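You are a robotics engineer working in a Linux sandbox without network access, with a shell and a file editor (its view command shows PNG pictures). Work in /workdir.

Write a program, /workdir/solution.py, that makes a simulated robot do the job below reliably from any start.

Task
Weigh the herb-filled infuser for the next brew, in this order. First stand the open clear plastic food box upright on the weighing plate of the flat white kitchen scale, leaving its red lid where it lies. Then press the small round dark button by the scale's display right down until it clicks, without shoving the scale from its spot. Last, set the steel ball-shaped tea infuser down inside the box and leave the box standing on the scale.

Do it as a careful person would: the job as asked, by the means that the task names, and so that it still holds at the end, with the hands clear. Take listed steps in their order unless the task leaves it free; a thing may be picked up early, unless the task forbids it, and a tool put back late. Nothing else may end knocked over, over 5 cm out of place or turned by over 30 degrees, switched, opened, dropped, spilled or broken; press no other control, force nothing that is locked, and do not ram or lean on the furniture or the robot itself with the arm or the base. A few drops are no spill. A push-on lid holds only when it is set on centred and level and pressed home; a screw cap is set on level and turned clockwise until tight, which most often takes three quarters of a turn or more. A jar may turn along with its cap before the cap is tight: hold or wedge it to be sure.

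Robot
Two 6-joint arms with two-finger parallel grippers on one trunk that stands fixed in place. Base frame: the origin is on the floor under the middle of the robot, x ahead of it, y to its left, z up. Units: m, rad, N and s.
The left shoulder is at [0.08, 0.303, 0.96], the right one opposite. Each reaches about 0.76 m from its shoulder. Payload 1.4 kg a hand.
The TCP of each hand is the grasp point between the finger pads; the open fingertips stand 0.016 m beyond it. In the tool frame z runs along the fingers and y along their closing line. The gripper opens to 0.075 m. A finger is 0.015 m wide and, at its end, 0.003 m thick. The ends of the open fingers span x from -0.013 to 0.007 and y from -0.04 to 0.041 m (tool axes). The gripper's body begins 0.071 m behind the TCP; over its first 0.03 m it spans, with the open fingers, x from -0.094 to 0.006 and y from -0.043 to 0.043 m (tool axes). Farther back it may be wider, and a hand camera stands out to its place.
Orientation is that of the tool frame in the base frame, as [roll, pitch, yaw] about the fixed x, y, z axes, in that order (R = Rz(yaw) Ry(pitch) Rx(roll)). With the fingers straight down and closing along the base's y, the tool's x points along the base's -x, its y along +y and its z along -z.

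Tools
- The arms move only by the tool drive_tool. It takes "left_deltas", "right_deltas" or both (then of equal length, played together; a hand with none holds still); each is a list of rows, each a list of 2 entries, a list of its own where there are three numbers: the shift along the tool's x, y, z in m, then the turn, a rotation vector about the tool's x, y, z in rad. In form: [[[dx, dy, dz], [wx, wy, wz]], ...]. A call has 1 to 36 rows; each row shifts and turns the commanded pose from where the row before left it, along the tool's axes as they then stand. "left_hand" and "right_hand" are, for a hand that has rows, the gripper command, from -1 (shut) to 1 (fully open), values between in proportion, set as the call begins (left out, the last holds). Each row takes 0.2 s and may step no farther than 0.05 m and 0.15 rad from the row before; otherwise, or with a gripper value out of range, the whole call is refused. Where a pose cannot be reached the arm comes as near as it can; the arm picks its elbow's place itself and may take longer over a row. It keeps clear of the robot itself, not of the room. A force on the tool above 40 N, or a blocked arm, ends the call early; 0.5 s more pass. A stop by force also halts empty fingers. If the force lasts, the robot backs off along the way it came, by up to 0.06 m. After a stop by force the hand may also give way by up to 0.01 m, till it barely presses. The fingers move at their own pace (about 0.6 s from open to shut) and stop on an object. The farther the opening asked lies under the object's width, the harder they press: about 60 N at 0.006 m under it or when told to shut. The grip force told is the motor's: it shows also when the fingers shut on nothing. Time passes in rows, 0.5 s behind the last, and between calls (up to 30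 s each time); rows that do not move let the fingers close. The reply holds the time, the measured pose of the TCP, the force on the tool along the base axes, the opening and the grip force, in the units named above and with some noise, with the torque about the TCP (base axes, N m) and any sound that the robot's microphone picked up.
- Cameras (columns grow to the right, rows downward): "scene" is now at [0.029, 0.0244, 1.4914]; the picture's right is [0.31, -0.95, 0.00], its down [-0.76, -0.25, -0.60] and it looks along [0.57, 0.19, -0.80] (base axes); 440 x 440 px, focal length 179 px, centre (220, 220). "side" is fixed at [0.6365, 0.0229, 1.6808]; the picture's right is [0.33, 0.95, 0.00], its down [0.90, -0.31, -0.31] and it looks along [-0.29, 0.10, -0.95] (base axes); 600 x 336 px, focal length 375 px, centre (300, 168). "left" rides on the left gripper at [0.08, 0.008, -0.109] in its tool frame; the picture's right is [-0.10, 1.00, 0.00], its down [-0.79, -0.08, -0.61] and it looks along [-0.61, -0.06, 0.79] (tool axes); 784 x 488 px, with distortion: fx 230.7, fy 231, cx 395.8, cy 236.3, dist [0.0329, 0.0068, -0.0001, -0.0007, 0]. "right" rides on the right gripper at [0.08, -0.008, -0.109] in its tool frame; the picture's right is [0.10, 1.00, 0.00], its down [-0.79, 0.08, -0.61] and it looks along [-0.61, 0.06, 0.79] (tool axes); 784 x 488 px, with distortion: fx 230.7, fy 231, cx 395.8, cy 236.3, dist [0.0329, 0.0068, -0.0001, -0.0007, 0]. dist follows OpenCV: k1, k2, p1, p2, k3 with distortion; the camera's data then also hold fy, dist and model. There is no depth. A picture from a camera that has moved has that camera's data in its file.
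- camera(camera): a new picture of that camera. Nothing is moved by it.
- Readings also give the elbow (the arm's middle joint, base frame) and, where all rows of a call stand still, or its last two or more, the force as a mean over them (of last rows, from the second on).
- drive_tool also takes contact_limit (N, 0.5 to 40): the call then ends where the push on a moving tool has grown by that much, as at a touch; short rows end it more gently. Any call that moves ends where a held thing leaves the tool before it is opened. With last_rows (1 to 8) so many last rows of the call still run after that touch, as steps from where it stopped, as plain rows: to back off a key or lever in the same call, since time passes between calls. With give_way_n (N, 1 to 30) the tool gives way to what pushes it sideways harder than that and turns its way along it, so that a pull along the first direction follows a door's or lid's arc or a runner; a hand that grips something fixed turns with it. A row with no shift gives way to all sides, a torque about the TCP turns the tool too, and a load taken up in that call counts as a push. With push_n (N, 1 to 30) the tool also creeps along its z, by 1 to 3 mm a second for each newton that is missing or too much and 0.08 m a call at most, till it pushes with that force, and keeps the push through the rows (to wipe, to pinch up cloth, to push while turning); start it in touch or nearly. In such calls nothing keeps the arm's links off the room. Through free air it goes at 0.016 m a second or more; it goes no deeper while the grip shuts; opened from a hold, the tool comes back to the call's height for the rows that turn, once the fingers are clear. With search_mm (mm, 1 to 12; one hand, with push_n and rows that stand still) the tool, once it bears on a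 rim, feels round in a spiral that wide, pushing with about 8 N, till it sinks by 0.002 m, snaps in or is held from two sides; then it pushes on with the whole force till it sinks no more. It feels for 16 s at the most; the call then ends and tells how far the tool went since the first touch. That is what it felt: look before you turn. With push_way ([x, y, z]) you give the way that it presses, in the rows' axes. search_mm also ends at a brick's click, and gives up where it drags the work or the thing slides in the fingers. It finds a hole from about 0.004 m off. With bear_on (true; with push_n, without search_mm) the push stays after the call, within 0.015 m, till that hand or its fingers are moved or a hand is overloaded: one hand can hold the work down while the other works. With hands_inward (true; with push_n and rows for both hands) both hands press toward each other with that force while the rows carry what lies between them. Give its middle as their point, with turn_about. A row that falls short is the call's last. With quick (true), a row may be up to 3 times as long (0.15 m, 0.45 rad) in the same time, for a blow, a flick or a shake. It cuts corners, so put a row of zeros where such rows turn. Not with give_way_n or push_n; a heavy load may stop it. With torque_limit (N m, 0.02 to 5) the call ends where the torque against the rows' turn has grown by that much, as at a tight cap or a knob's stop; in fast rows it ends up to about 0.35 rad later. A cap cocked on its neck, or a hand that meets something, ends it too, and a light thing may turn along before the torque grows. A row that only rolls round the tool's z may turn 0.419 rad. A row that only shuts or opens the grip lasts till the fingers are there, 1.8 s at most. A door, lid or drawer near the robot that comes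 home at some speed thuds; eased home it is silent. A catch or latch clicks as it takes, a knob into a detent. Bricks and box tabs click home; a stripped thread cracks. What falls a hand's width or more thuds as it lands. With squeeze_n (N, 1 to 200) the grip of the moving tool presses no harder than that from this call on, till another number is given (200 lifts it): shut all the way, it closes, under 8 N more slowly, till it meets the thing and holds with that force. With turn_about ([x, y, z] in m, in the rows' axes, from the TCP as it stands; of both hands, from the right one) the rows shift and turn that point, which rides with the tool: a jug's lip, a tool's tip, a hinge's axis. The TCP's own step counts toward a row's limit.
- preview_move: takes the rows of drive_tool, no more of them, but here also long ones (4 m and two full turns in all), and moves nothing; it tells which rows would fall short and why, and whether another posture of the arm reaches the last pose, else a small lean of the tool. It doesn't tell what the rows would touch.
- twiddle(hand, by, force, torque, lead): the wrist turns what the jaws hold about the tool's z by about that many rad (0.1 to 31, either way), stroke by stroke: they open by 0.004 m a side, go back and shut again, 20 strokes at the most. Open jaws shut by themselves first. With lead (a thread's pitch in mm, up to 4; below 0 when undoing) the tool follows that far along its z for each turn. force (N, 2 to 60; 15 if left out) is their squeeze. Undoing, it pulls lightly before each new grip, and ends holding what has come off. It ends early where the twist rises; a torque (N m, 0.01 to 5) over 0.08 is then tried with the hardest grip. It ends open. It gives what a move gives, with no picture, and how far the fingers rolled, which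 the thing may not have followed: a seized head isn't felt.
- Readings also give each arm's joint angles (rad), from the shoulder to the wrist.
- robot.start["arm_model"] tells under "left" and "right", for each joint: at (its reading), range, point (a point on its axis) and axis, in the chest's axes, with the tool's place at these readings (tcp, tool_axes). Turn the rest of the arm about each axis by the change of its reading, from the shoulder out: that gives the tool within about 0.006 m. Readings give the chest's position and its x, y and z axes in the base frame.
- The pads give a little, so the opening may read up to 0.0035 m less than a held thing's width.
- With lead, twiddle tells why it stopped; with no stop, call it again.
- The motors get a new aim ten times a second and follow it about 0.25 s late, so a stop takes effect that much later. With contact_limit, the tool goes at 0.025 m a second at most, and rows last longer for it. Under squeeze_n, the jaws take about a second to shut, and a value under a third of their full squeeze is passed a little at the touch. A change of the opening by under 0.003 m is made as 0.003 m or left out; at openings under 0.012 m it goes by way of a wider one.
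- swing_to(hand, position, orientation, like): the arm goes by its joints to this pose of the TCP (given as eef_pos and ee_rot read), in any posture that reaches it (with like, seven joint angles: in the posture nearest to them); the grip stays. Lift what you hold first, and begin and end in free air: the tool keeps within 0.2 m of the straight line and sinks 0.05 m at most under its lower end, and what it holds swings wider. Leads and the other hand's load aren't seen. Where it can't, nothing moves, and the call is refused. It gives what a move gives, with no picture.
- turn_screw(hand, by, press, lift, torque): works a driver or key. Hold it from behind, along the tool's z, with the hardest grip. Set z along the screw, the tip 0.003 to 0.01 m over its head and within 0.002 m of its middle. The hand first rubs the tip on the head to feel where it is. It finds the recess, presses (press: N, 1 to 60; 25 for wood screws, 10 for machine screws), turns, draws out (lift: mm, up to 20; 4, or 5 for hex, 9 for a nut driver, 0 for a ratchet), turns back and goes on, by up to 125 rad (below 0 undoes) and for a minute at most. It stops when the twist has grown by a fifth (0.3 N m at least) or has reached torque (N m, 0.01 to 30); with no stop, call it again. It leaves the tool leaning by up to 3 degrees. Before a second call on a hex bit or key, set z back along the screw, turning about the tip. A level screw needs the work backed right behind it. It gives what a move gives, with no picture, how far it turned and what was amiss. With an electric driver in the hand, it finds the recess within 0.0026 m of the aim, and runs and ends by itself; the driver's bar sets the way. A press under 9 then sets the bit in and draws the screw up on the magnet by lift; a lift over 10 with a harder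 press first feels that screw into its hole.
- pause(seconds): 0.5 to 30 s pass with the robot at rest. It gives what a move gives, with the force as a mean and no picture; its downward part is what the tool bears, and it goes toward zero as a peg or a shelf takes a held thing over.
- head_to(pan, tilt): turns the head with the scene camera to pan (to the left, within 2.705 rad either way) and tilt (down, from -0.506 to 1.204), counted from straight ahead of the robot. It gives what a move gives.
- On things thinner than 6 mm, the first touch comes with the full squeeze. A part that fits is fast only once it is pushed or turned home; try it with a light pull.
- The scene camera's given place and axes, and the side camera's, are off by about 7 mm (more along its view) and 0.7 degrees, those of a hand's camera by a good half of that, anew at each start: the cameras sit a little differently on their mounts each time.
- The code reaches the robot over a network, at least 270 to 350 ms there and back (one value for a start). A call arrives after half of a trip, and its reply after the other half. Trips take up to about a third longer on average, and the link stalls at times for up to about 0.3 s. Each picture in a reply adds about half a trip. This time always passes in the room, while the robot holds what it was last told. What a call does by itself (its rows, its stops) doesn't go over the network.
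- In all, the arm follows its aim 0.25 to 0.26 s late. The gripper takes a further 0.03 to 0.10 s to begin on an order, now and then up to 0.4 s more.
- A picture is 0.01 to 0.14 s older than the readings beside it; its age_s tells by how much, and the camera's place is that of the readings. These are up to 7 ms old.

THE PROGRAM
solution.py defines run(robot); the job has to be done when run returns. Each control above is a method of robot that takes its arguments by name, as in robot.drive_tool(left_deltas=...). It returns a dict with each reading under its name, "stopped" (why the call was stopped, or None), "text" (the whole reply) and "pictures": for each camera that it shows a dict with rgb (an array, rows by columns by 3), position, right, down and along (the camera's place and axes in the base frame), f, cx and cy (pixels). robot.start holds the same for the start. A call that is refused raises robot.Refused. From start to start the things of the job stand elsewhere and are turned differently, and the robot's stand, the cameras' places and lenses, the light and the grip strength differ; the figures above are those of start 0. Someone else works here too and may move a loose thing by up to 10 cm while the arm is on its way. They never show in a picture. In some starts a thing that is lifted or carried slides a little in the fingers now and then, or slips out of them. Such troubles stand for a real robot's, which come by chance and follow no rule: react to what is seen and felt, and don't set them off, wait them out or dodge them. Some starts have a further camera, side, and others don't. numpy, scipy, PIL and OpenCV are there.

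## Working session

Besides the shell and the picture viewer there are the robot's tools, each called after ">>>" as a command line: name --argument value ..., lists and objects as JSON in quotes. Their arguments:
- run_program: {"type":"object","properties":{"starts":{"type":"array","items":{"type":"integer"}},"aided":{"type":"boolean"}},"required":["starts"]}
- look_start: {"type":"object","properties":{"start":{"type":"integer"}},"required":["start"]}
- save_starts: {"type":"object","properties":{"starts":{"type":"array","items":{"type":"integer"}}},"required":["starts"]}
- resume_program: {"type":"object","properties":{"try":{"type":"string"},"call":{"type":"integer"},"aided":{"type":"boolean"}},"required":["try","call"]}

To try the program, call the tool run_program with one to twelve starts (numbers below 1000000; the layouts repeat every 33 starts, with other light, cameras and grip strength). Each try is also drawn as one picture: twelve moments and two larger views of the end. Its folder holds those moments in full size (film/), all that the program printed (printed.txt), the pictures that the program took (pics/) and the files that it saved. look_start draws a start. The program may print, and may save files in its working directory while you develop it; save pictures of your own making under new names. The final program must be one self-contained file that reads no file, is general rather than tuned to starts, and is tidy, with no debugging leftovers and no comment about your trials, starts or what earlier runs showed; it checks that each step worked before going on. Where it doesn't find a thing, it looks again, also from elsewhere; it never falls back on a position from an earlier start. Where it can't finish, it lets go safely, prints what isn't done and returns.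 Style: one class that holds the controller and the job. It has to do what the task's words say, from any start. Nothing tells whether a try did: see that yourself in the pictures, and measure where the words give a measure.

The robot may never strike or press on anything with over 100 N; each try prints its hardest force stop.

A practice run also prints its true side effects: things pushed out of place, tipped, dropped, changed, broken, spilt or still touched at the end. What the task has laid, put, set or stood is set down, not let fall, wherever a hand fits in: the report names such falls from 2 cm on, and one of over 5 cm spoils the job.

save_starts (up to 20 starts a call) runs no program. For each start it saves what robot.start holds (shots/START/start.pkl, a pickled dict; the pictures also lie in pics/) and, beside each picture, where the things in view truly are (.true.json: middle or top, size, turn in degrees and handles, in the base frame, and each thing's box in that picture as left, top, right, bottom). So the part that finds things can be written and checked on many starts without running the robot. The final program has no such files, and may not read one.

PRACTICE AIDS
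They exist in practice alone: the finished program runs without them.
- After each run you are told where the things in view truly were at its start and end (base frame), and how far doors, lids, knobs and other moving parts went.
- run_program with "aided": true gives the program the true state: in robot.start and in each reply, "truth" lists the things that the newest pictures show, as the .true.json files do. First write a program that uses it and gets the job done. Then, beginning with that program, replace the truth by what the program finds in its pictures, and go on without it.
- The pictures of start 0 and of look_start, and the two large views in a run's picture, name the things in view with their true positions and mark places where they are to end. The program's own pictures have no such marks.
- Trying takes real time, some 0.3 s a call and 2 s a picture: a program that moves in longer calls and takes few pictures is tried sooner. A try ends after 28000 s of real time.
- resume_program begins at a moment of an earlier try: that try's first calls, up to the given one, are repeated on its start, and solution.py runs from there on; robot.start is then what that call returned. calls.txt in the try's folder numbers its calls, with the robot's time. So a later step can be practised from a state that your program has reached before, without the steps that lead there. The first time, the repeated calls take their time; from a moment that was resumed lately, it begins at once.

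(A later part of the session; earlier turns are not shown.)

View /workdir/v/m1.png

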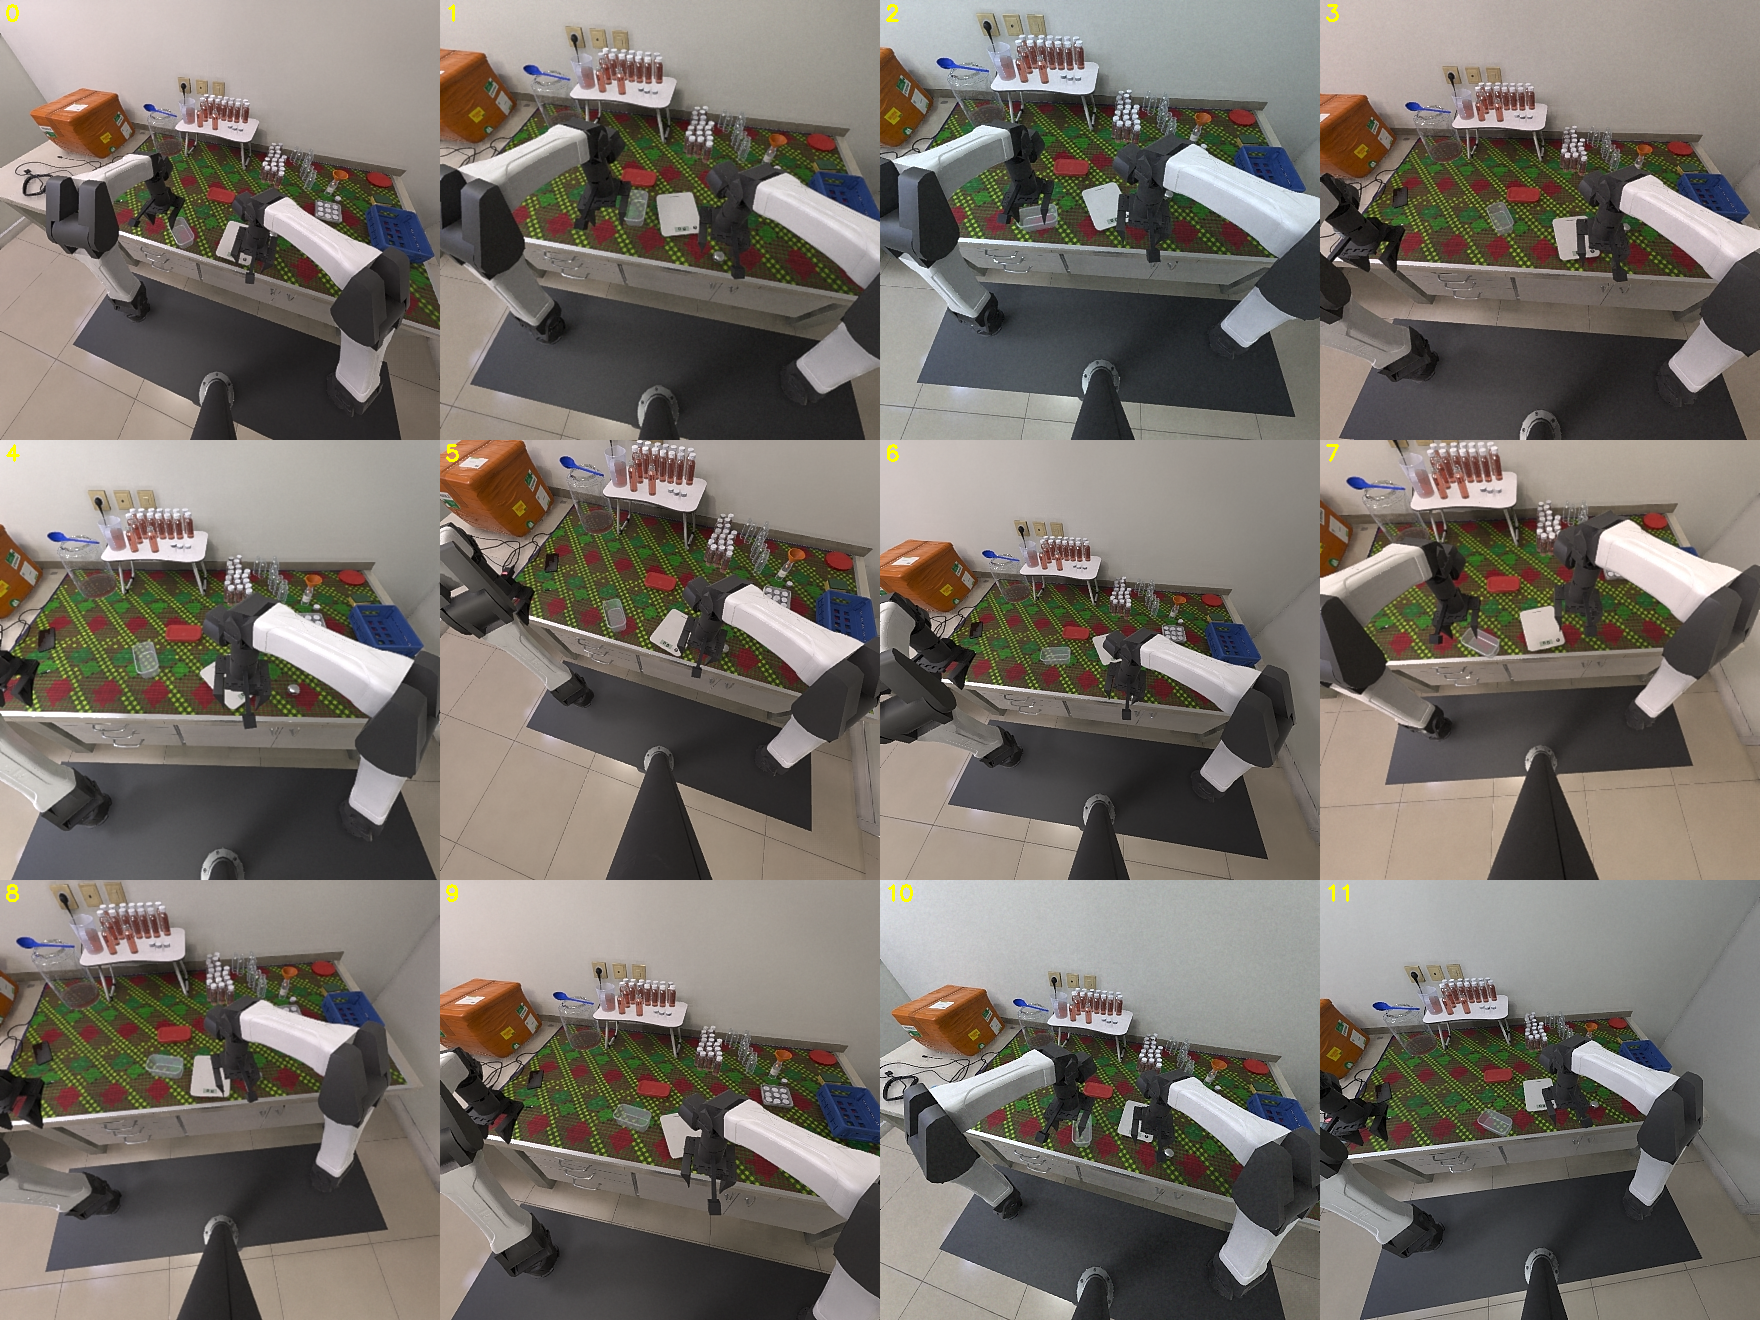

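View /workdir/v/m2.png

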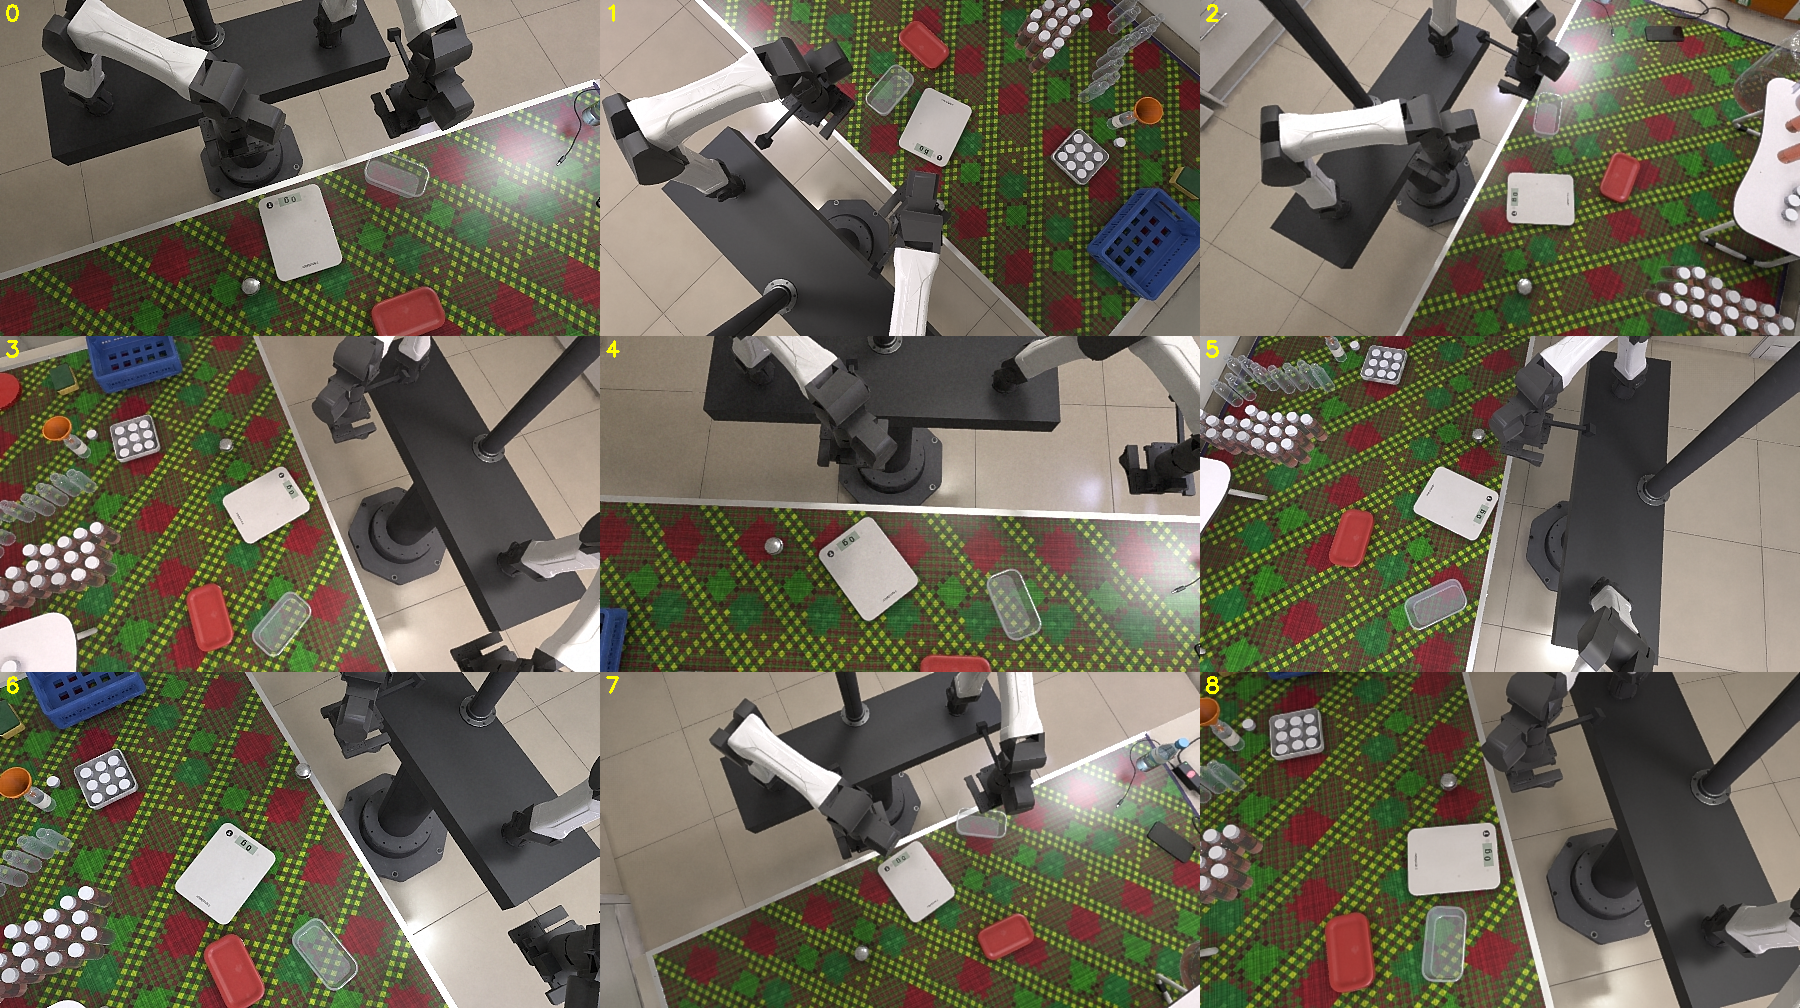

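View /workdir/v/m3.png

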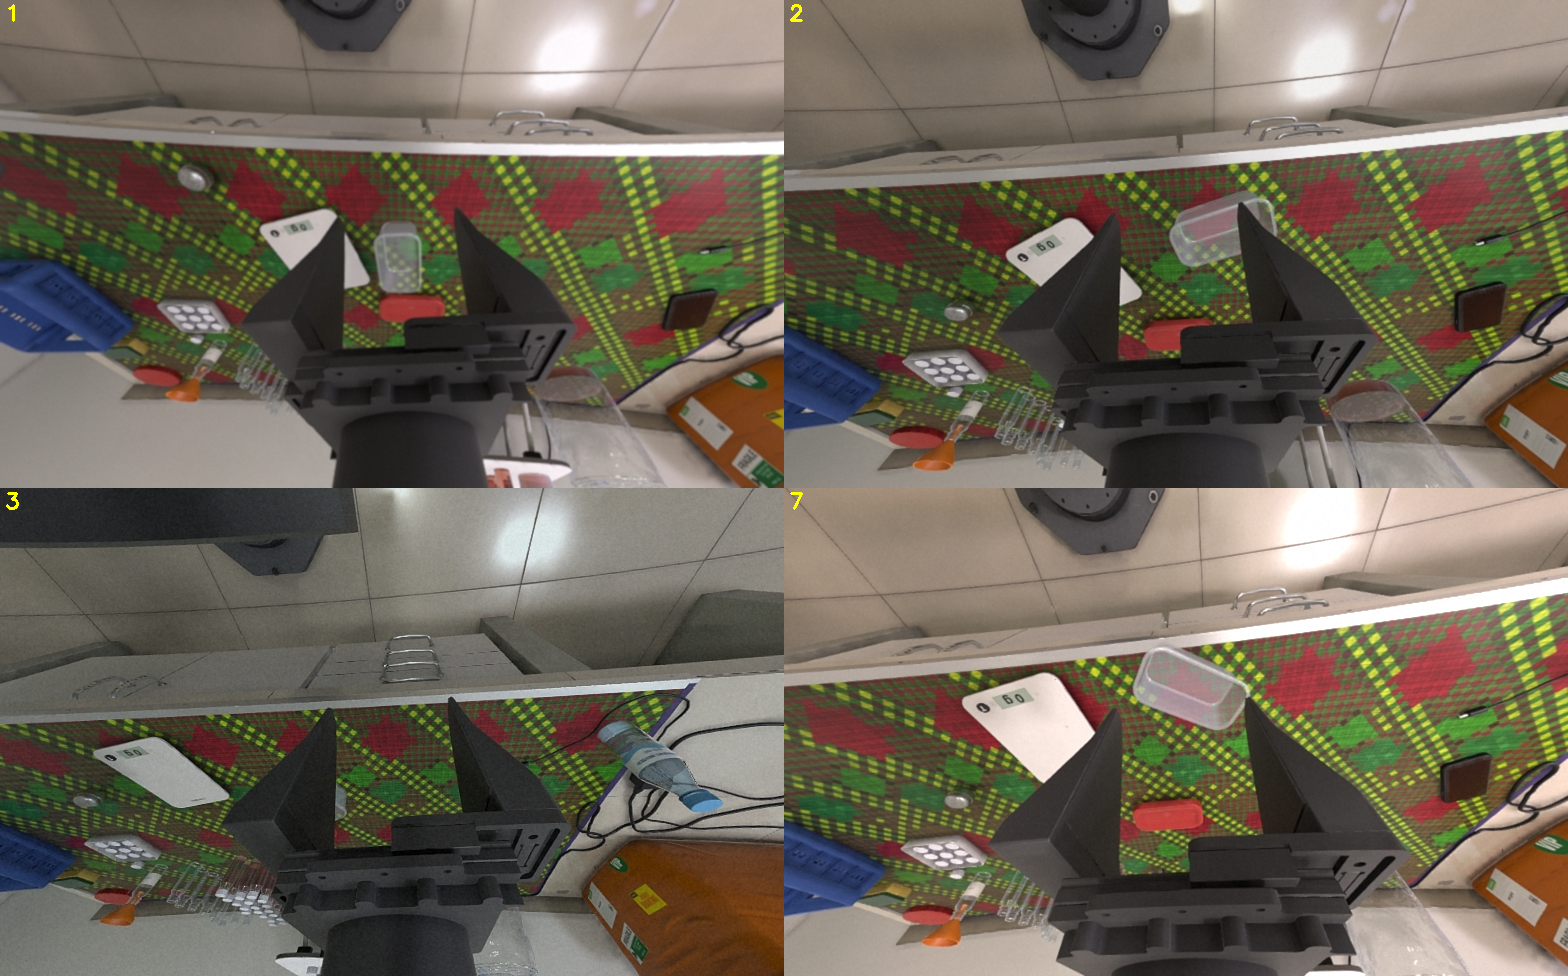

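```bash
cd /workdir; cat > lib.py <<'E'
import pickle, json, glob, os
import numpy as np, cv2
from scipy.spatial.transform import Rotation as Rot
def load(s):
    d=pickle.load(open(f'/workdir/shots/{s}/start.pkl','rb'))
    T={}
    for f in glob.glob(f'/workdir/shots/{s}/pics/*.true.json'):
        for t in json.load(open(f))['things']: T[t['name']]=t
    return d,T
def fk(m,q,frames=False):
    R=np.eye(3); t=np.zeros(3); out=[]
    for i in range(7):
        a=np.array(m['axis'][i]); p=np.array(m['point'][i])
        out.append((R@p+t,R@a))
        if not a.any(): continue
        Ri=Rot.from_rotvec(a/np.linalg.norm(a)*(q[i]-m['at'][i])).as_matrix()
        t=t+R@(p-Ri@p); R=R@Ri
    P=R@np.array(m['tcp'])+t; Q=R@np.array(m['tool_axes']).T
    return (P,Q,out) if frames else (P,Q)
E
python3 - <<'E'
from lib import *
np.set_printoptions(precision=4,suppress=True)
for s in [0,1,5]:
    d,T=load(s)
    for h in ['left','right']:
        m=d['arm_model'][h]
        P,Q,fr=fk(m,[0,0,0,0.24+np.pi/2,0,np.pi/2,0],True)
        print(s,h,P,Q.round(3).tolist())
        if s==0:
            for p,a in fr: print('   ',p,a)
for s in range(20):
    d,T=load(s)
    L=np.array([.06,.3]);R=np.array([.06,-.3])
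    b=np.array(T['food box']['centre'][:2]);p=np.array(T['kitchen scale pan']['top'][:2]);bt=np.array(T['kitchen scale tare button']['centre'][:2]);i=np.array(T['steel tea infuser']['centre'][:2])
    n=np.linalg.norm
    az=np.degrees(np.arctan2(*(b-L)[::-1]))
    print(s,'box-L %.3f rel yaw %4.0f pan-L %.3f pan-R %.3f btn-R %.3f ball-R %.3f'%(n(b-L),(T['food box']['yaw']-az+90)%180-90,n(p-L),n(p-R),n(bt-R),n(i-R)), {c:(round(p['f']),p['rgb'].shape[:2],p['cx'],p['cy']) for c,p in d['pictures'].items()}, d['pictures']['scene']['position'])
E
```

```text
0 left [0.5552 0.3001 0.1643] [[-0.238, -0.0, 0.971], [-0.0, 1.0, 0.0], [-0.971, -0.0, -0.238]]
    [ 0.06    0.3    -0.0409] [ 0.  0. -1.]
    [ 0.08  0.3  -0.  ] [-0.  1.  0.]
    [ 0.08  0.3  -0.  ] [0. 0. 0.]
    [0.08  0.3   0.264] [-0.  1. -0.]
    [0.3322 0.3    0.2641] [-0.  1.  0.]
    [0.4135 0.3    0.2848] [0.2376 0.     0.9713]
    [0.4384 0.3    0.2382] [-0.9714 -0.0001  0.2376]
0 right [ 0.5552 -0.3     0.1641] [[-0.238, 0.0, 0.971], [-0.0, 1.0, -0.0], [-0.971, 0.0, -0.238]]
    [ 0.06   -0.3    -0.0409] [0. 0. 1.]
    [ 0.08 -0.3   0.  ] [0.0001 1.     0.    ]
    [ 0.08 -0.3   0.  ] [0. 0. 0.]
    [ 0.08  -0.3    0.264] [ 0.0001  1.     -0.    ]
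    [ 0.3323 -0.3     0.264 ] [ 0.0001  1.     -0.    ]
    [ 0.4135 -0.3     0.2848] [-0.2376  0.     -0.9714]
    [ 0.4384 -0.3     0.238 ] [ 0.9713 -0.     -0.2375]
1 left [0.5551 0.3    0.1643] [[-0.238, -0.0, 0.971], [-0.0, 1.0, 0.0], [-0.971, -0.0, -0.238]]
1 right [ 0.5552 -0.3     0.1642] [[-0.238, 0.0, 0.971], [0.0, 1.0, -0.0], [-0.971, -0.0, -0.238]]
5 left [0.5552 0.3    0.1642] [[-0.238, -0.0, 0.971], [-0.0, 1.0, 0.0], [-0.971, -0.0, -0.238]]
5 right [ 0.5552 -0.3     0.1642] [[-0.238, 0.0, 0.971], [-0.0, 1.0, -0.0], [-0.971, -0.0, -0.238]]
0 box-L 0.384 rel yaw   41 pan-L 0.508 pan-R 0.583 btn-R 0.469 ball-R 0.565 {'scene': (179, (440, 440), 220.0, 220.0), 'right': (231, (488, 784), 395.8, 236.3), 'left': (231, (488, 784), 395.8, 236.3), 'side': (375, (336, 600), 300.0, 168.0)} [0.029  0.0244 1.4914]
1 box-L 0.521 rel yaw   14 pan-L 0.613 pan-R 0.650 btn-R 0.537 ball-R 0.389 {'scene': (219, (440, 440), 220.0, 220.0), 'right': (231, (488, 784), 395.8, 236.3), 'left': (231, (488, 784), 395.8, 236.3), 'side': (312, (336, 600), 300.0, 168.0)} [0.0281 0.0143 1.4874]
2 box-L 0.400 rel yaw  -73 pan-L 0.587 pan-R 0.609 btn-R 0.501 ball-R 0.572 {'scene': (213, (440, 440), 220.0, 220.0), 'right': (231, (488, 784), 395.8, 236.3), 'left': (231, (488, 784), 395.8, 236.3), 'side': (309, (336, 600), 300.0, 168.0)} [0.0255 0.0054 1.4835]
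3 box-L 0.585 rel yaw   35 pan-L 0.669 pan-R 0.568 btn-R 0.458 ball-R 0.573 {'scene': (213, (440, 440), 220.0, 220.0), 'right': (231, (488, 784), 395.8, 236.3), 'left': (231, (488, 784), 395.8, 236.3), 'side': (378, (336, 600), 300.0, 168.0)} [0.0357 0.0058 1.4955]
4 box-L 0.535 rel yaw   18 pan-L 0.565 pan-R 0.552 btn-R 0.462 ball-R 0.412 {'scene': (222, (440, 440), 220.0, 220.0), 'right': (231, (488, 784), 395.8, 236.3), 'left': (231, (488, 784), 395.8, 236.3), 'side': (427, (336, 600), 300.0, 168.0)} [0.0332 0.0009 1.4917]
5 box-L 0.426 rel yaw   23 pan-L 0.500 pan-R 0.589 btn-R 0.489 ball-R 0.436 {'scene': (184, (440, 440), 220.0, 220.0), 'right': (231, (488, 784), 395.8, 236.3), 'left': (231, (488, 784), 395.8, 236.3), 'side': (359, (336, 600), 300.0, 168.0)} [0.0122 0.0182 1.4741]
6 box-L 0.504 rel yaw  -82 pan-L 0.691 pan-R 0.718 btn-R 0.614 ball-R 0.361 {'scene': (171, (440, 440), 220.0, 220.0), 'right': (231, (488, 784), 395.8, 236.3), 'left': (231, (488, 784), 395.8, 236.3), 'side': (437, (336, 600), 300.0, 168.0)} [0.0301 0.0101 1.489 ]
7 box-L 0.360 rel yaw   69 pan-L 0.562 pan-R 0.528 btn-R 0.412 ball-R 0.570 {'scene': (185, (440, 440), 220.0, 220.0), 'right': (231, (488, 784), 395.8, 236.3), 'left': (231, (488, 784), 395.8, 236.3), 'side': (321, (336, 600), 300.0, 168.0)} [ 0.014  -0.0035  1.4735]
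8 box-L 0.555 rel yaw   87 pan-L 0.600 pan-R 0.581 btn-R 0.465 ball-R 0.468 {'scene': (203, (440, 440), 220.0, 220.0), 'right': (231, (488, 784), 395.8, 236.3), 'left': (231, (488, 784), 395.8, 236.3), 'side': (432, (336, 600), 300.0, 168.0)} [ 0.021  -0.0064  1.4793]
9 box-L 0.545 rel yaw   85 pan-L 0.608 pan-R 0.630 btn-R 0.523 ball-R 0.551 {'scene': (214, (440, 440), 220.0, 220.0), 'right': (231, (488, 784), 395.8, 236.3), 'left': (231, (488, 784), 395.8, 236.3), 'side': (415, (336, 600), 300.0, 168.0)} [0.0369 0.0177 1.4996]
10 box-L 0.390 rel yaw   31 pan-L 0.642 pan-R 0.593 btn-R 0.475 ball-R 0.383 {'scene': (181, (440, 440), 220.0, 220.0), 'right': (231, (488, 784), 395.8, 236.3), 'left': (231, (488, 784), 395.8, 236.3), 'side': (341, (336, 600), 300.0, 168.0)} [0.0332 0.0215 1.4956]
11 box-L 0.443 rel yaw   76 pan-L 0.717 pan-R 0.645 btn-R 0.529 ball-R 0.479 {'scene': (176, (440, 440), 220.0, 220.0), 'right': (231, (488, 784), 395.8, 236.3), 'left': (231, (488, 784), 395.8, 236.3), 'side': (462, (336, 600), 300.0, 168.0)} [ 0.0317 -0.0098  1.4909]
12 box-L 0.433 rel yaw  -80 pan-L 0.625 pan-R 0.640 btn-R 0.523 ball-R 0.445 {'scene': (178, (440, 440), 220.0, 220.0), 'right': (231, (488, 784), 395.8, 236.3), 'left': (231, (488, 784), 395.8, 236.3), 'side': (387, (336, 600), 300.0, 168.0)} [0.038  0.0009 1.4983]
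13 box-L 0.601 rel yaw   -1 pan-L 0.611 pan-R 0.627 btn-R 0.519 ball-R 0.487 {'scene': (218, (440, 440), 220.0, 220.0), 'right': (231, (488, 784), 395.8, 236.3), 'left': (231, (488, 784), 395.8, 236.3), 'side': (286, (336, 600), 300.0, 168.0)} [ 0.0357 -0.0064  1.4955]
14 box-L 0.517 rel yaw   14 pan-L 0.568 pan-R 0.552 btn-R 0.436 ball-R 0.417 {'scene': (167, (440, 440), 220.0, 220.0), 'right': (231, (488, 784), 395.8, 236.3), 'left': (231, (488, 784), 395.8, 236.3), 'side': (447, (336, 600), 300.0, 168.0)} [0.0286 0.012  1.4875]
15 box-L 0.387 rel yaw    5 pan-L 0.728 pan-R 0.680 btn-R 0.565 ball-R 0.406 {'scene': (215, (440, 440), 220.0, 220.0), 'right': (231, (488, 784), 395.8, 236.3), 'left': (231, (488, 784), 395.8, 236.3), 'side': (382, (336, 600), 300.0, 168.0)} [ 0.0226 -0.0022  1.4805]
16 box-L 0.502 rel yaw  -23 pan-L 0.611 pan-R 0.659 btn-R 0.541 ball-R 0.418 {'scene': (217, (440, 440), 220.0, 220.0), 'right': (231, (488, 784), 395.8, 236.3), 'left': (231, (488, 784), 395.8, 236.3), 'side': (462, (336, 600), 300.0, 168.0)} [ 0.0182 -0.006   1.4768]
17 box-L 0.392 rel yaw   89 pan-L 0.518 pan-R 0.479 btn-R 0.365 ball-R 0.370 {'scene': (207, (440, 440), 220.0, 220.0), 'right': (231, (488, 784), 395.8, 236.3), 'left': (231, (488, 784), 395.8, 236.3), 'side': (462, (336, 600), 300.0, 168.0)} [0.0107 0.0158 1.4725]
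18 box-L 0.366 rel yaw  -89 pan-L 0.605 pan-R 0.573 btn-R 0.462 ball-R 0.535 {'scene': (185, (440, 440), 220.0, 220.0), 'right': (231, (488, 784), 395.8, 236.3), 'left': (231, (488, 784), 395.8, 236.3), 'side': (426, (336, 600), 300.0, 168.0)} [0.0193 0.0097 1.4782]
19 box-L 0.388 rel yaw  -53 pan-L 0.562 pan-R 0.590 btn-R 0.472 ball-R 0.519 {'scene': (214, (440, 440), 220.0, 220.0), 'right': (231, (488, 784), 395.8, 236.3), 'left': (231, (488, 784), 395.8, 236.3), 'side': (370, (336, 600), 300.0, 168.0)} [0.0323 0.0088 1.4913]
```

```bash
cd /workdir; cat > solution.py <<'E'
import numpy as np, pickle
from scipy.spatial.transform import Rotation as Rot
np.set_printoptions(precision=4,suppress=True,linewidth=200)
LOG=[]
def ori(az,tilt,roll=0):
    R=Rot.from_euler('z',az).as_matrix()@Rot.from_euler('y',-tilt).as_matrix()@np.diag([-1.,1,-1])
    return R@Rot.from_euler('z',roll).as_matrix()
class C:
    def __init__(s,robot): s.r=robot; s.last=robot.start
    def call(s,name,tag='',**k):
        try: o=getattr(s.r,name)(**k)
        except s.r.Refused as e:
            print('REFUSED',name,e); return None
        if 'left_eef_pos' in o or 'right_eef_pos' in o: s.last={**s.last,**o}
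        LOG.append((name,tag,k,o)); return o
    def pose(s,h): return np.array(s.last[h+'_eef_pos']),Rot.from_euler('xyz',s.last[h+'_ee_rot']).as_matrix()
    def rows(s,h,p,R,step=0.04):
        p0,R0=s.pose(h); w=Rot.from_matrix(R0.T@R).as_rotvec()
        n=max(1,int(np.ceil(max(np.linalg.norm(p-p0)/step,np.linalg.norm(w)/0.13))))
        return [[((R0@Rot.from_rotvec(w*i/n).as_matrix()).T@(p-p0)/n).tolist(),(w/n).tolist()] for i in range(n)]
    def move(s,h,p,R,tag='',**k):
        p=np.array(p,float)
        o=s.call('drive_tool',tag,**{h+'_deltas':s.rows(h,p,R)},**k)
        p1,R1=s.pose(h)
        print(tag,h,'t',o['clock'],'err mm',(p1-p)*1000,'deg',np.degrees(Rot.from_matrix(R1@R.T).as_rotvec()),'F',o[h+'_ft_force'],o['stopped'],list(o.get('pictures',{})))
        return o
def run(robot):
    c=C(robot)
    print([a for a in dir(robot) if not a.startswith('_')])
    T={t['name']:t for t in robot.start['truth']} if isinstance(robot.start.get('truth'),list) else robot.start.get('truth')
    print(robot.start.get('truth'))
    o=c.move('left',[.25,.55,1.0],ori(0.5,0),'park'); print(o['text']); print(o.keys())
    c.move('left',[.25,.55,1.0],ori(0.5,0),'park2')
    for i in range(2):
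        o=c.call('drive_tool',left_deltas=[[[0,0,0],[0,0,0]]]); print(o['left_eef_pos'],o['left_ee_rot'])
    c.move('right',[.25,-.55,1.0],ori(-0.5,0),'park')
    o=c.call('head_to',pan=0.,tilt=0.95); print(o['text'])
    o=c.call('camera','scene',camera='scene'); print(o['text'],o.keys())
    c.call('camera','side',camera='side')
    o=c.call('preview_move',left_deltas=[[[-.6,0,0],[0,0,0]]]); print(o['text'],o.keys())
    for h,sg in (('left',1),('right',-1)):
        for p,az,tilt in (([.35,.3,.92],0,-0.2),([.45,.3,.9],0,0),([.45,.15,.88],-.3,0),([.5,.15,.85],-.3,0.3),([.55,.1,.85],-.4,.6),([.6,.05,.85],-.4,.8),([.4,.15,.85],-.4,0),([.4,.3,.82],0,0)):
            p=[p[0],sg*p[1],p[2]]
            c.move(h,p,ori(sg*az,tilt),'view'); c.move(h,p,ori(sg*az,tilt),'   again')
            c.call('camera','view',camera=h)
        c.move(h,[.25,sg*.45,1.0],ori(0,0),'park')
    # one hand looks at the other
    c.move('left',[.40,.04,.90],ori(0,0),'show')
    c.move('right',[.38,-.15,.98],ori(0,0,-1.57),'look'); c.call('camera','show',camera='right'); c.call('camera','show',camera='side');c.call('camera','show',camera='scene')
    c.move('right',[.38,-.15,.92],ori(1.57,0.4,0),'look'); c.call('camera','show',camera='right')
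    c.move('left',[.40,.04,.90],ori(0,0),'show',left_hand=-1); c.call('pause',seconds=1); c.call('camera','show',camera='right'); c.call('camera','show',camera='left')
    pickle.dump((robot.start,LOG),open('log.pkl','wb'))
E
python3 -c "
from solution import *
print(ori(0,0),ori(0,0.5))"
```

```text
[[-1.  0.  0.]
 [ 0.  1.  0.]
 [ 0.  0. -1.]] [[-0.8776  0.      0.4794]
 [ 0.      1.      0.    ]
 [-0.4794  0.     -0.8776]]
```

>>> run_program --starts '[0]' --aided true

```text
start 0: the program ran to its end; ended at 84 s after 70 calls; force stops 0; side effects: none; picture: runs/002_start0/film.png
truly, at the start (base frame, m): food box middle [0.44, 0.355, 0.732], turned 49.0 degrees; kitchen scale pan top [0.512, 0.068, 0.72], turned -92.0 degrees; kitchen scale tare button middle [0.406, 0.017, 0.721], slid to -0.0 (shut 0.0, open 0.002); steel tea infuser middle [0.584, -0.088, 0.72], turned -127.0 degrees; kitchen scale middle [0.494, 0.069, 0.711], turned -92.0 degrees
truly, at the end (base frame, m): food box middle [0.44, 0.355, 0.732], turned 49.0 degrees; kitchen scale pan top [0.512, 0.068, 0.72], turned -92.0 degrees; kitchen scale tare button middle [0.406, 0.017, 0.721], slid to -0.0 (shut 0.0, open 0.002); steel tea infuser middle [0.584, -0.088, 0.72], turned -127.0 degrees; kitchen scale middle [0.494, 0.069, 0.711], turned -92.0 degrees
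truly, parts that move: kitchen scale tare button slides from 0 (shut) to 2 (open) mm: -0 at the start, -0 to -0 on the way, -0 at the end; top counter drawer slides from 0 (shut) to 415 (open) mm: 0 at the start, 0 to 0 on the way, 0 at the end
 again left t 34.2 err mm [ 0.8 -0.2 -0.6] deg [ 0.084  -0.0356 -0.0913] F [4.6, -3.2, -0.3] None []
view left t 36.4 err mm [-0.5  0.1  3.4] deg [-0.0912 -0.1147  0.0912] F [4.3, -0.4, 0.1] None []
   again left t 37.4 err mm [0.8 1.4 2.2] deg [ 0.0349 -0.5156  0.206 ] F [1.9, -0.6, 0.5] None []
park left t 40.2 err mm [ 0.2  1.8 -5.6] deg [-0.3213  1.0884  0.0943] F [-0.8, -1.6, -3.0] None []
view right t 42.6 err mm [-1.3  1.8  2.3] deg [ 0.3713 -0.2276  0.418 ] F [-5.1, -1.0, -1.6] None []
   again right t 43.6 err mm [-0.5  1.3  0.2] deg [0.2577 0.1721 0.0386] F [-4.1, 0.2, -0.3] None []
view right t 45.7 err mm [-1.   0.9  0.3] deg [ 0.0915  0.1144 -0.2632] F [-9.9, -0.1, -1.3] None []
   again right t 46.8 err mm [ 1.2  0.5 -0.3] deg [ 0.0908 -0.2293 -0.2057] F [-2.1, 0.3, 0.9] None []
view right t 49.0 err mm [ 0.7 -3.2  0. ] deg [ 0.172  -0.2466  0.0915] F [-11.3, -4.5, -1.8] None []
   again right t 50.0 err mm [ 0.5 -0.1 -0.2] deg [-0.09    0.2121 -0.0233] F [-4.7, -3.2, -1.1] None []
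view right t 52.0 err mm [-2.4  3.8 -7.5] deg [-0.3334  1.1563 -0.074 ] F [5.3, 3.0, 0.9] None []
   again right t 53.1 err mm [ 0.2 -1.2 -1.5] deg [-0.0718  0.1577 -0.2021] F [6.3, 2.6, -0.4] None []
view right t 55.0 err mm [ 2.7 -4.   4.4] deg [-0.2397 -0.4745 -0.3025] F [3.2, 0.6, -0.8] None []
   again right t 56.1 err mm [0.8 0.1 3.3] deg [ 0.1828 -0.3581  0.2824] F [2.7, -0.1, 1.2] None []
view right t 57.8 err mm [-3.  -0.6  2. ] deg [0.132  0.0562 0.4108] F [0.6, -1.0, 0.7] None []
   again right t 58.9 err mm [-0.7  0.4 -0.5] deg [0.1543 0.0034 0.4109] F [-5.7, -3.5, 0.1] None []
view right t 61.8 err mm [ 0.3  7.  -5.5] deg [-0.4063  0.1402 -0.309 ] F [9.5, 4.1, -0.5] None []
   again right t 62.8 err mm [-0.8 -0.2  0.2] deg [-0.1898 -0.0796 -0.3098] F [6.0, 3.8, 0.2] None []
view right t 65.0 err mm [ 0.1 -1.1  0.7] deg [0.2047 0.4016 0.3197] F [5.5, -0.4, -1.1] None []
   again right t 66.1 err mm [-0.5 -0.7 -0.5] deg [ 0.0916  0.1717 -0.206 ] F [2.7, -0.1, -1.4] None []
park right t 68.9 err mm [-0.3 -2.  -4.5] deg [-0.0234  0.2865  0.0234] F [-1.7, 1.5, -3.2] None []
show left t 72.3 err mm [ 0.6 -2.7  8.1] deg [-0.8963 -0.6837 -0.4977] F [3.7, -2.9, 1.5] None []
look right t 75.7 err mm [0.4 1.9 6.5] deg [ 0.681  -1.1836 -0.5461] F [2.4, -0.6, 1.5] None []
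look right t 78.7 err mm [-1.7  0.8 -3. ] deg [-0.9148  0.9334  0.2472] F [4.7, 3.0, 0.6] None []
show left t 80.8 err mm [-0.3  0.1  0.4] deg [-0.0339 -0.3438  0.0232] F [0.4, -0.5, 1.2] None []
```

```bash
cd /workdir; ls runs/002_start0 runs/002_start0/*/ | head -120; head -c 9000 runs/002_start0/printed.txt; head -20 runs/002_start0/calls.txt
```

```text
runs/002_start0:
calls.txt
film
film.png
log.pkl
pics
printed.txt
solution.py

runs/002_start0/film/:
00_0s.png
01_10s.png
02_11s.png
03_23s.png
04_29s.png
05_40s.png
06_46s.png
07_58s.png
08_63s.png
09_76s.png
10_77s.png
11_84s.png

runs/002_start0/pics/:
000_left.json
000_left.png
000_right.json
000_right.png
000_scene.json
000_scene.png
000_side.json
000_side.png
009_scene.json
009_scene.png
010_side.json
010_side.png
014_left.json
014_left.png
018_left.json
018_left.png
021_left.json
021_left.png
025_left.json
025_left.png
028_left.json
028_left.png
032_left.json
032_left.png
035_left.json
035_left.png
039_left.json
039_left.png
044_right.json
044_right.png
048_right.json
048_right.png
051_right.json
051_right.png
055_right.json
055_right.png
058_right.json
058_right.png
062_right.json
062_right.png
065_right.json
065_right.png
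069_right.json
069_right.png
075_right.json
075_right.png
076_side.json
076_side.png
077_scene.json
077_scene.png
079_right.json
079_right.png
083_right.json
083_right.png
084_left.json
084_left.png
['Refused', 'start']
[{'name': 'food box', 'centre': [0.44, 0.355, 0.732], 'size': [0.162, 0.09, 0.061], 'yaw': 49.0, 'tilt': 0, 'foot_top_z': [0.702, 0.763]}, {'name': 'kitchen scale pan', 'top': [0.512, 0.068, 0.72], 'size': [0.146, 0.14], 'yaw': -92.0}, {'name': 'kitchen scale tare button', 'centre': [0.406, 0.017, 0.721], 'handles': [[0.406, 0.017, 0.723]], 'moves': 'slides', 'axis': [0.0, 0.0, -1.0], 'now': -0.0, 'shut_open': [0.0, 0.002]}, {'name': 'steel tea infuser', 'centre': [0.584, -0.088, 0.72], 'size': [0.045, 0.045, 0.037], 'yaw': -127.0, 'tilt': 0, 'foot_top_z': [0.702, 0.739]}, {'name': 'kitchen scale', 'centre': [0.494, 0.069, 0.711], 'size': [0.17, 0.22, 0.018], 'yaw': -92.0, 'tilt': 0, 'foot_top_z': [0.702, 0.72]}]
park left t 1.9 err mm [0.2 0.3 1. ] deg [ 0.524  -0.1702  0.1499] F [-2.7, -3.5, -2.8] None []
clock: 1.9
left_eef_pos: [0.2502, 0.5503, 1.001]
left_ee_rot: [3.135, 0.007, -2.639]
left_ft_force: [-2.7, -3.5, -2.8]
left_torque: [0.07, -0.02, 0.04]
left_gripper_width: 0.075
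left_finger_force: 0.0
left_joint angles: [-0.869, 0.318, 0.0, 1.37, 1.445, 1.574, -0.365]
left_elbow: [0.1259, 0.3781, 1.2109]
right_eef_pos: [0.2721, 0.0054, 0.955]
right_ee_rot: [3.131, -0.002, -3.138]
right_ft_force: [0.5, 0.9, 0.6]
right_torque: [-0.01, 0.01, -0.02]
right_gripper_width: 0.075
right_finger_force: 0.1
right_joint angles: [0.869, 0.492, 0.0, 1.307, 1.333, 1.562, 0.867]
right_elbow: [0.153, -0.1889, 1.1928]
left joints allow a turn about the tool's z of: [1.745, -2.443]
chest position: [-0.0001, 0.0001, 0.9599]
chest axes: [[1.0, 0.0, 0.0], [0.0, 1.0, 0.0], [0.0, 0.0, 1.0]]
head pan, tilt: [0.314, 0.927]
dict_keys(['stopped', 'text', 'clock', 'left_eef_pos', 'left_ee_rot', 'left_ft_force', 'left_torque', 'left_gripper_width', 'left_finger_force', 'left_joint angles', 'left_elbow', 'right_eef_pos', 'right_ee_rot', 'right_ft_force', 'right_torque', 'right_gripper_width', 'right_finger_force', 'right_joint angles', 'right_elbow', "left joints allow a turn about the tool's z of", 'chest position', 'chest axes', 'head pan, tilt', 'truth', 'pictures'])
park2 left t 3.0 err mm [-0.2 -0.9  0.8] deg [-0.1075  0.0066 -0.0233] F [-2.8, -4.1, -2.4] None []
[0.2498, 0.5492, 1.0009] [3.142, 0.0, -2.642]
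[0.2498, 0.5492, 1.0009] [3.142, 0.0, -2.642]
park right t 8.8 err mm [-0.7 -0.6  1.2] deg [-0.4139  0.0302  0.0228] F [-4.2, 6.3, -4.2] None []
clock: 10.3
left_eef_pos: [0.2499, 0.5495, 1.001]
left_ee_rot: [3.142, 0.0, -2.642]
left_ft_force: [-1.6, -2.5, -1.5]
left_torque: [0.03, -0.02, 0.06]
left_gripper_width: 0.075
left_finger_force: 0.0
left_joint angles: [-0.869, 0.323, 0.0, 1.365, 1.454, 1.571, -0.372]
left_elbow: [0.1269, 0.3788, 1.21]
right_eef_pos: [0.2495, -0.5509, 1.0013]
right_ee_rot: [-3.133, 0.005, 2.642]
right_ft_force: [-2.9, 4.1, -2.3]
right_torque: [-0.04, -0.02, 0.01]
right_gripper_width: 0.075
right_finger_force: 0.1
right_joint angles: [-0.871, 0.319, 0.0, 1.368, 1.447, 1.576, -0.37]
right_elbow: [0.1261, -0.3789, 1.211]
chest position: [-0.0001, 0.0001, 0.9599]
chest axes: [[1.0, 0.0, 0.0], [0.0, 1.0, 0.0], [0.0, 0.0, 1.0]]
head pan, tilt: [0.0, 0.951]
taken dict_keys(['stopped', 'text', 'taken', 'truth', 'pictures'])
left hand would fall short: row 1 (row 1: joint 4 at its end (1 is at the shoulder); short by 0.551 m and 0.0 rad; no clear posture reaches the last pose from here) dict_keys(['stopped', 'text', 'left hand would fall short', 'truth', 'pictures'])
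view left t 14.1 err mm [-3.8 -0.5  1.7] deg [-0.3143 -0.0563 -0.3142] F [-8.8, 0.1, -1.3] None []
   again left t 15.2 err mm [-0.6  0.  -0.6] deg [-0.3138  0.1152 -0.1419] F [-1.8, -0.6, -0.1] None []
view left t 17.2 err mm [-0.1  1.   1.7] deg [ 0.0237 -0.1145  0.3205] F [-5.5, -0.4, -2.6] None []
   again left t 18.2 err mm [ 0.4  0.1 -0.1] deg [0.0913 0.0001 0.0913] F [-5.0, 0.1, -0.3] None []
view left t 20.4 err mm [ 2.3 -0.2  0.1] deg [-0.3195 -0.1403 -0.321 ] F [-10.2, 4.4, -0.5] None []
   again left t 21.4 err mm [ 1.2 -1.3 -0.6] deg [-0.2306 -0.0483 -0.1488] F [3.3, -1.4, 1.8] None []
view left t 23.3 err mm [-3.1 -0.6 -6.3] deg [0.5909 1.2573 0.4256] F [8.4, -3.0, -0.9] None []
   again left t 24.4 err mm [-0.5  0.6 -1.9] deg [0.2727 0.2154 0.0264] F [1.7, -2.3, 0.3] None []
view left t 26.5 err mm [2.9 3.2 4.6] deg [ 0.0445 -0.5774  0.6638] F [9.2, -4.4, 0.0] None []
   again left t 27.5 err mm [0.  1.2 0.8] deg [-0.2897 -0.251   0.0212] F [1.9, 0.7, 1.4] None []
view left t 29.3 err mm [-3.8 -0.8  4.6] deg [ 0.1773  0.048  -0.9178] F [-9.4, 5.6, 0.3] None []
   again left t 30.4 err mm [-1.  -1.   0.6] deg [-0.1494 -0.3101 -0.2226] F [-10.3, 4.9, 1.4] None []
view left t 33.2 err mm [ 3.1 -4.5 -7.5] deg [0.2919 0.3126 0.4239] F [8.6, -3.7, -0.9] None []
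   again left t 34.2 err mm [ 0.8 -0.2 -0.6] deg [ 0.084  -0.0356 -0.0913] F [4.6, -3.2, -0.3] None []
view left t 36.4 err mm [-0.5  0.1  3.4] deg [-0.0912 -0.1147  0.0912] F [4.3, -0.4, 0.1] None []
   again left t 37.4 err mm [0.8 1.4 2.2] deg [ 0.0349 -0.5156  0.206 ] F [1.9, -0.6, 0.5] None []
park left t 40.2 err mm [ 0.2  1.8 -5.6] deg [-0.3213  1.0884  0.0943] F [-0.8, -1.6, -3.0] None []
view right t 42.6 err mm [-1.3  1.8  2.3] deg [ 0.3713 -0.2276  0.418 ] F [-5.1, -1.0, -1.6] None []
   again right t 43.6 err mm [-0.5  1.3  0.2] deg [0.2577 0.1721 0.0386] F [-4.1, 0.2, -0.3] None []
view right t 45.7 err mm [-1.   0.9  0.3] deg [ 0.0915  0.1144 -0.2632] F [-9.9, -0.1, -1.3] None []
   again right t 46.8 err mm [ 1.2  0.5 -0.3] deg [ 0.0908 -0.2293 -0.2057] F [-2.1, 0.3, 0.9] None []
view right t 49.0 err mm [ 0.7 -3.2  0. ] deg [ 0.172  -0.2466  0.0915] F [-11.3, -4.5, -1.8] None []
   again right t 50.0 err mm [ 0.5 -0.1 -0.2] deg [-0.09    0.2121 -0.0233] F [-4.7, -3.2, -1.1] None []
view right t 52.0 err mm [-2.4  3.8 -7.5] deg [-0.3334  1.1563 -0.074 ] F [5.3, 3.0, 0.9] None []
   again right t 53.1 err mm [ 0.2 -1.2 -1.5] deg [-0.0718  0.1577 -0.2021] F [6.3, 2.6, -0.4] None []
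view right t 55.0 err mm [ 2.7 -4.   4.4] deg [-0.2397 -0.4745 -0.3025] F [3.2, 0.6, -0.8] None []
   again right t 56.1 err mm [0.8 0.1 3.3] deg [ 0.1828 -0.3581  0.2824] F [2.7, -0.1, 1.2] None []
view right t 57.8 err mm [-3.  -0.6  2. ] deg [0.132  0.0562 0.4108] F [0.6, -1.0, 0.7] None []
   again right t 58.9 err mm [-0.7  0.4 -0.5] deg [0.1543 0.0034 0.4109] F [-5.7, -3.5, 0.1] None []
view right t 61.8 err mm [ 0.3  7.  -5.5] deg [-0.4063  0.1402 -0.309 ] F [9.5, 4.1, -0.5] None []
   again right t 62.8 err mm [-0.8 -0.2  0.2] deg [-0.1898 -0.0796 -0.3098] F [6.0, 3.8, 0.2] None []
view right t 65.0 err mm [ 0.1 -1.1  0.7] deg [0.2047 0.4016 0.3197] F [5.5, -0.4, -1.1] None []
   again right t 66.1 err mm [-0.5 -0.7 -0.5] deg [ 0.0916  0.1717 -0.206 ] F [2.7, -0.1, -1.4] None []
park right t 68.9 err mm [-0.3 -2.  -4.5] deg [-0.0234  0.2865  0.0234] F [-1.7, 1.5, -3.2] None []
show left t 72.3 err mm [ 0.6 -2.7  8.1] deg [-0.8963 -0.6837 -0.4977] F [3.7, -2.9, 1.5] None []
look right t 75.7 err mm [0.4 1.9 6.5] deg [ 0.681  -1.1836 -0.5461] F [2.4, -0.6, 1.5] None []
look right t 78.7 err mm [-1.7  0.8 -3. ] deg [-0.9148  0.9334  0.2472] F [4.7, 3.0, 0.6] None []
show left t 80.8 err mm [-0.3  0.1  0.4] deg [-0.0339 -0.3438  0.0232] F [0.4, -0.5, 1.2] None []
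1 1.9 s drive_tool
2 3.0 s drive_tool
3 4.1 s drive_tool
4 5.1 s drive_tool
5 8.8 s drive_tool
6 10.3 s head_to
7 10.6 s camera
8 11.2 s camera
9 11.7 s preview_move
10 14.1 s drive_tool
11 15.2 s drive_tool
12 15.5 s camera
13 17.2 s drive_tool
14 18.2 s drive_tool
15 18.6 s camera
16 20.4 s drive_tool
17 21.4 s drive_tool
18 21.7 s camera
19 23.3 s drive_tool
20 24.4 s drive_tool
```

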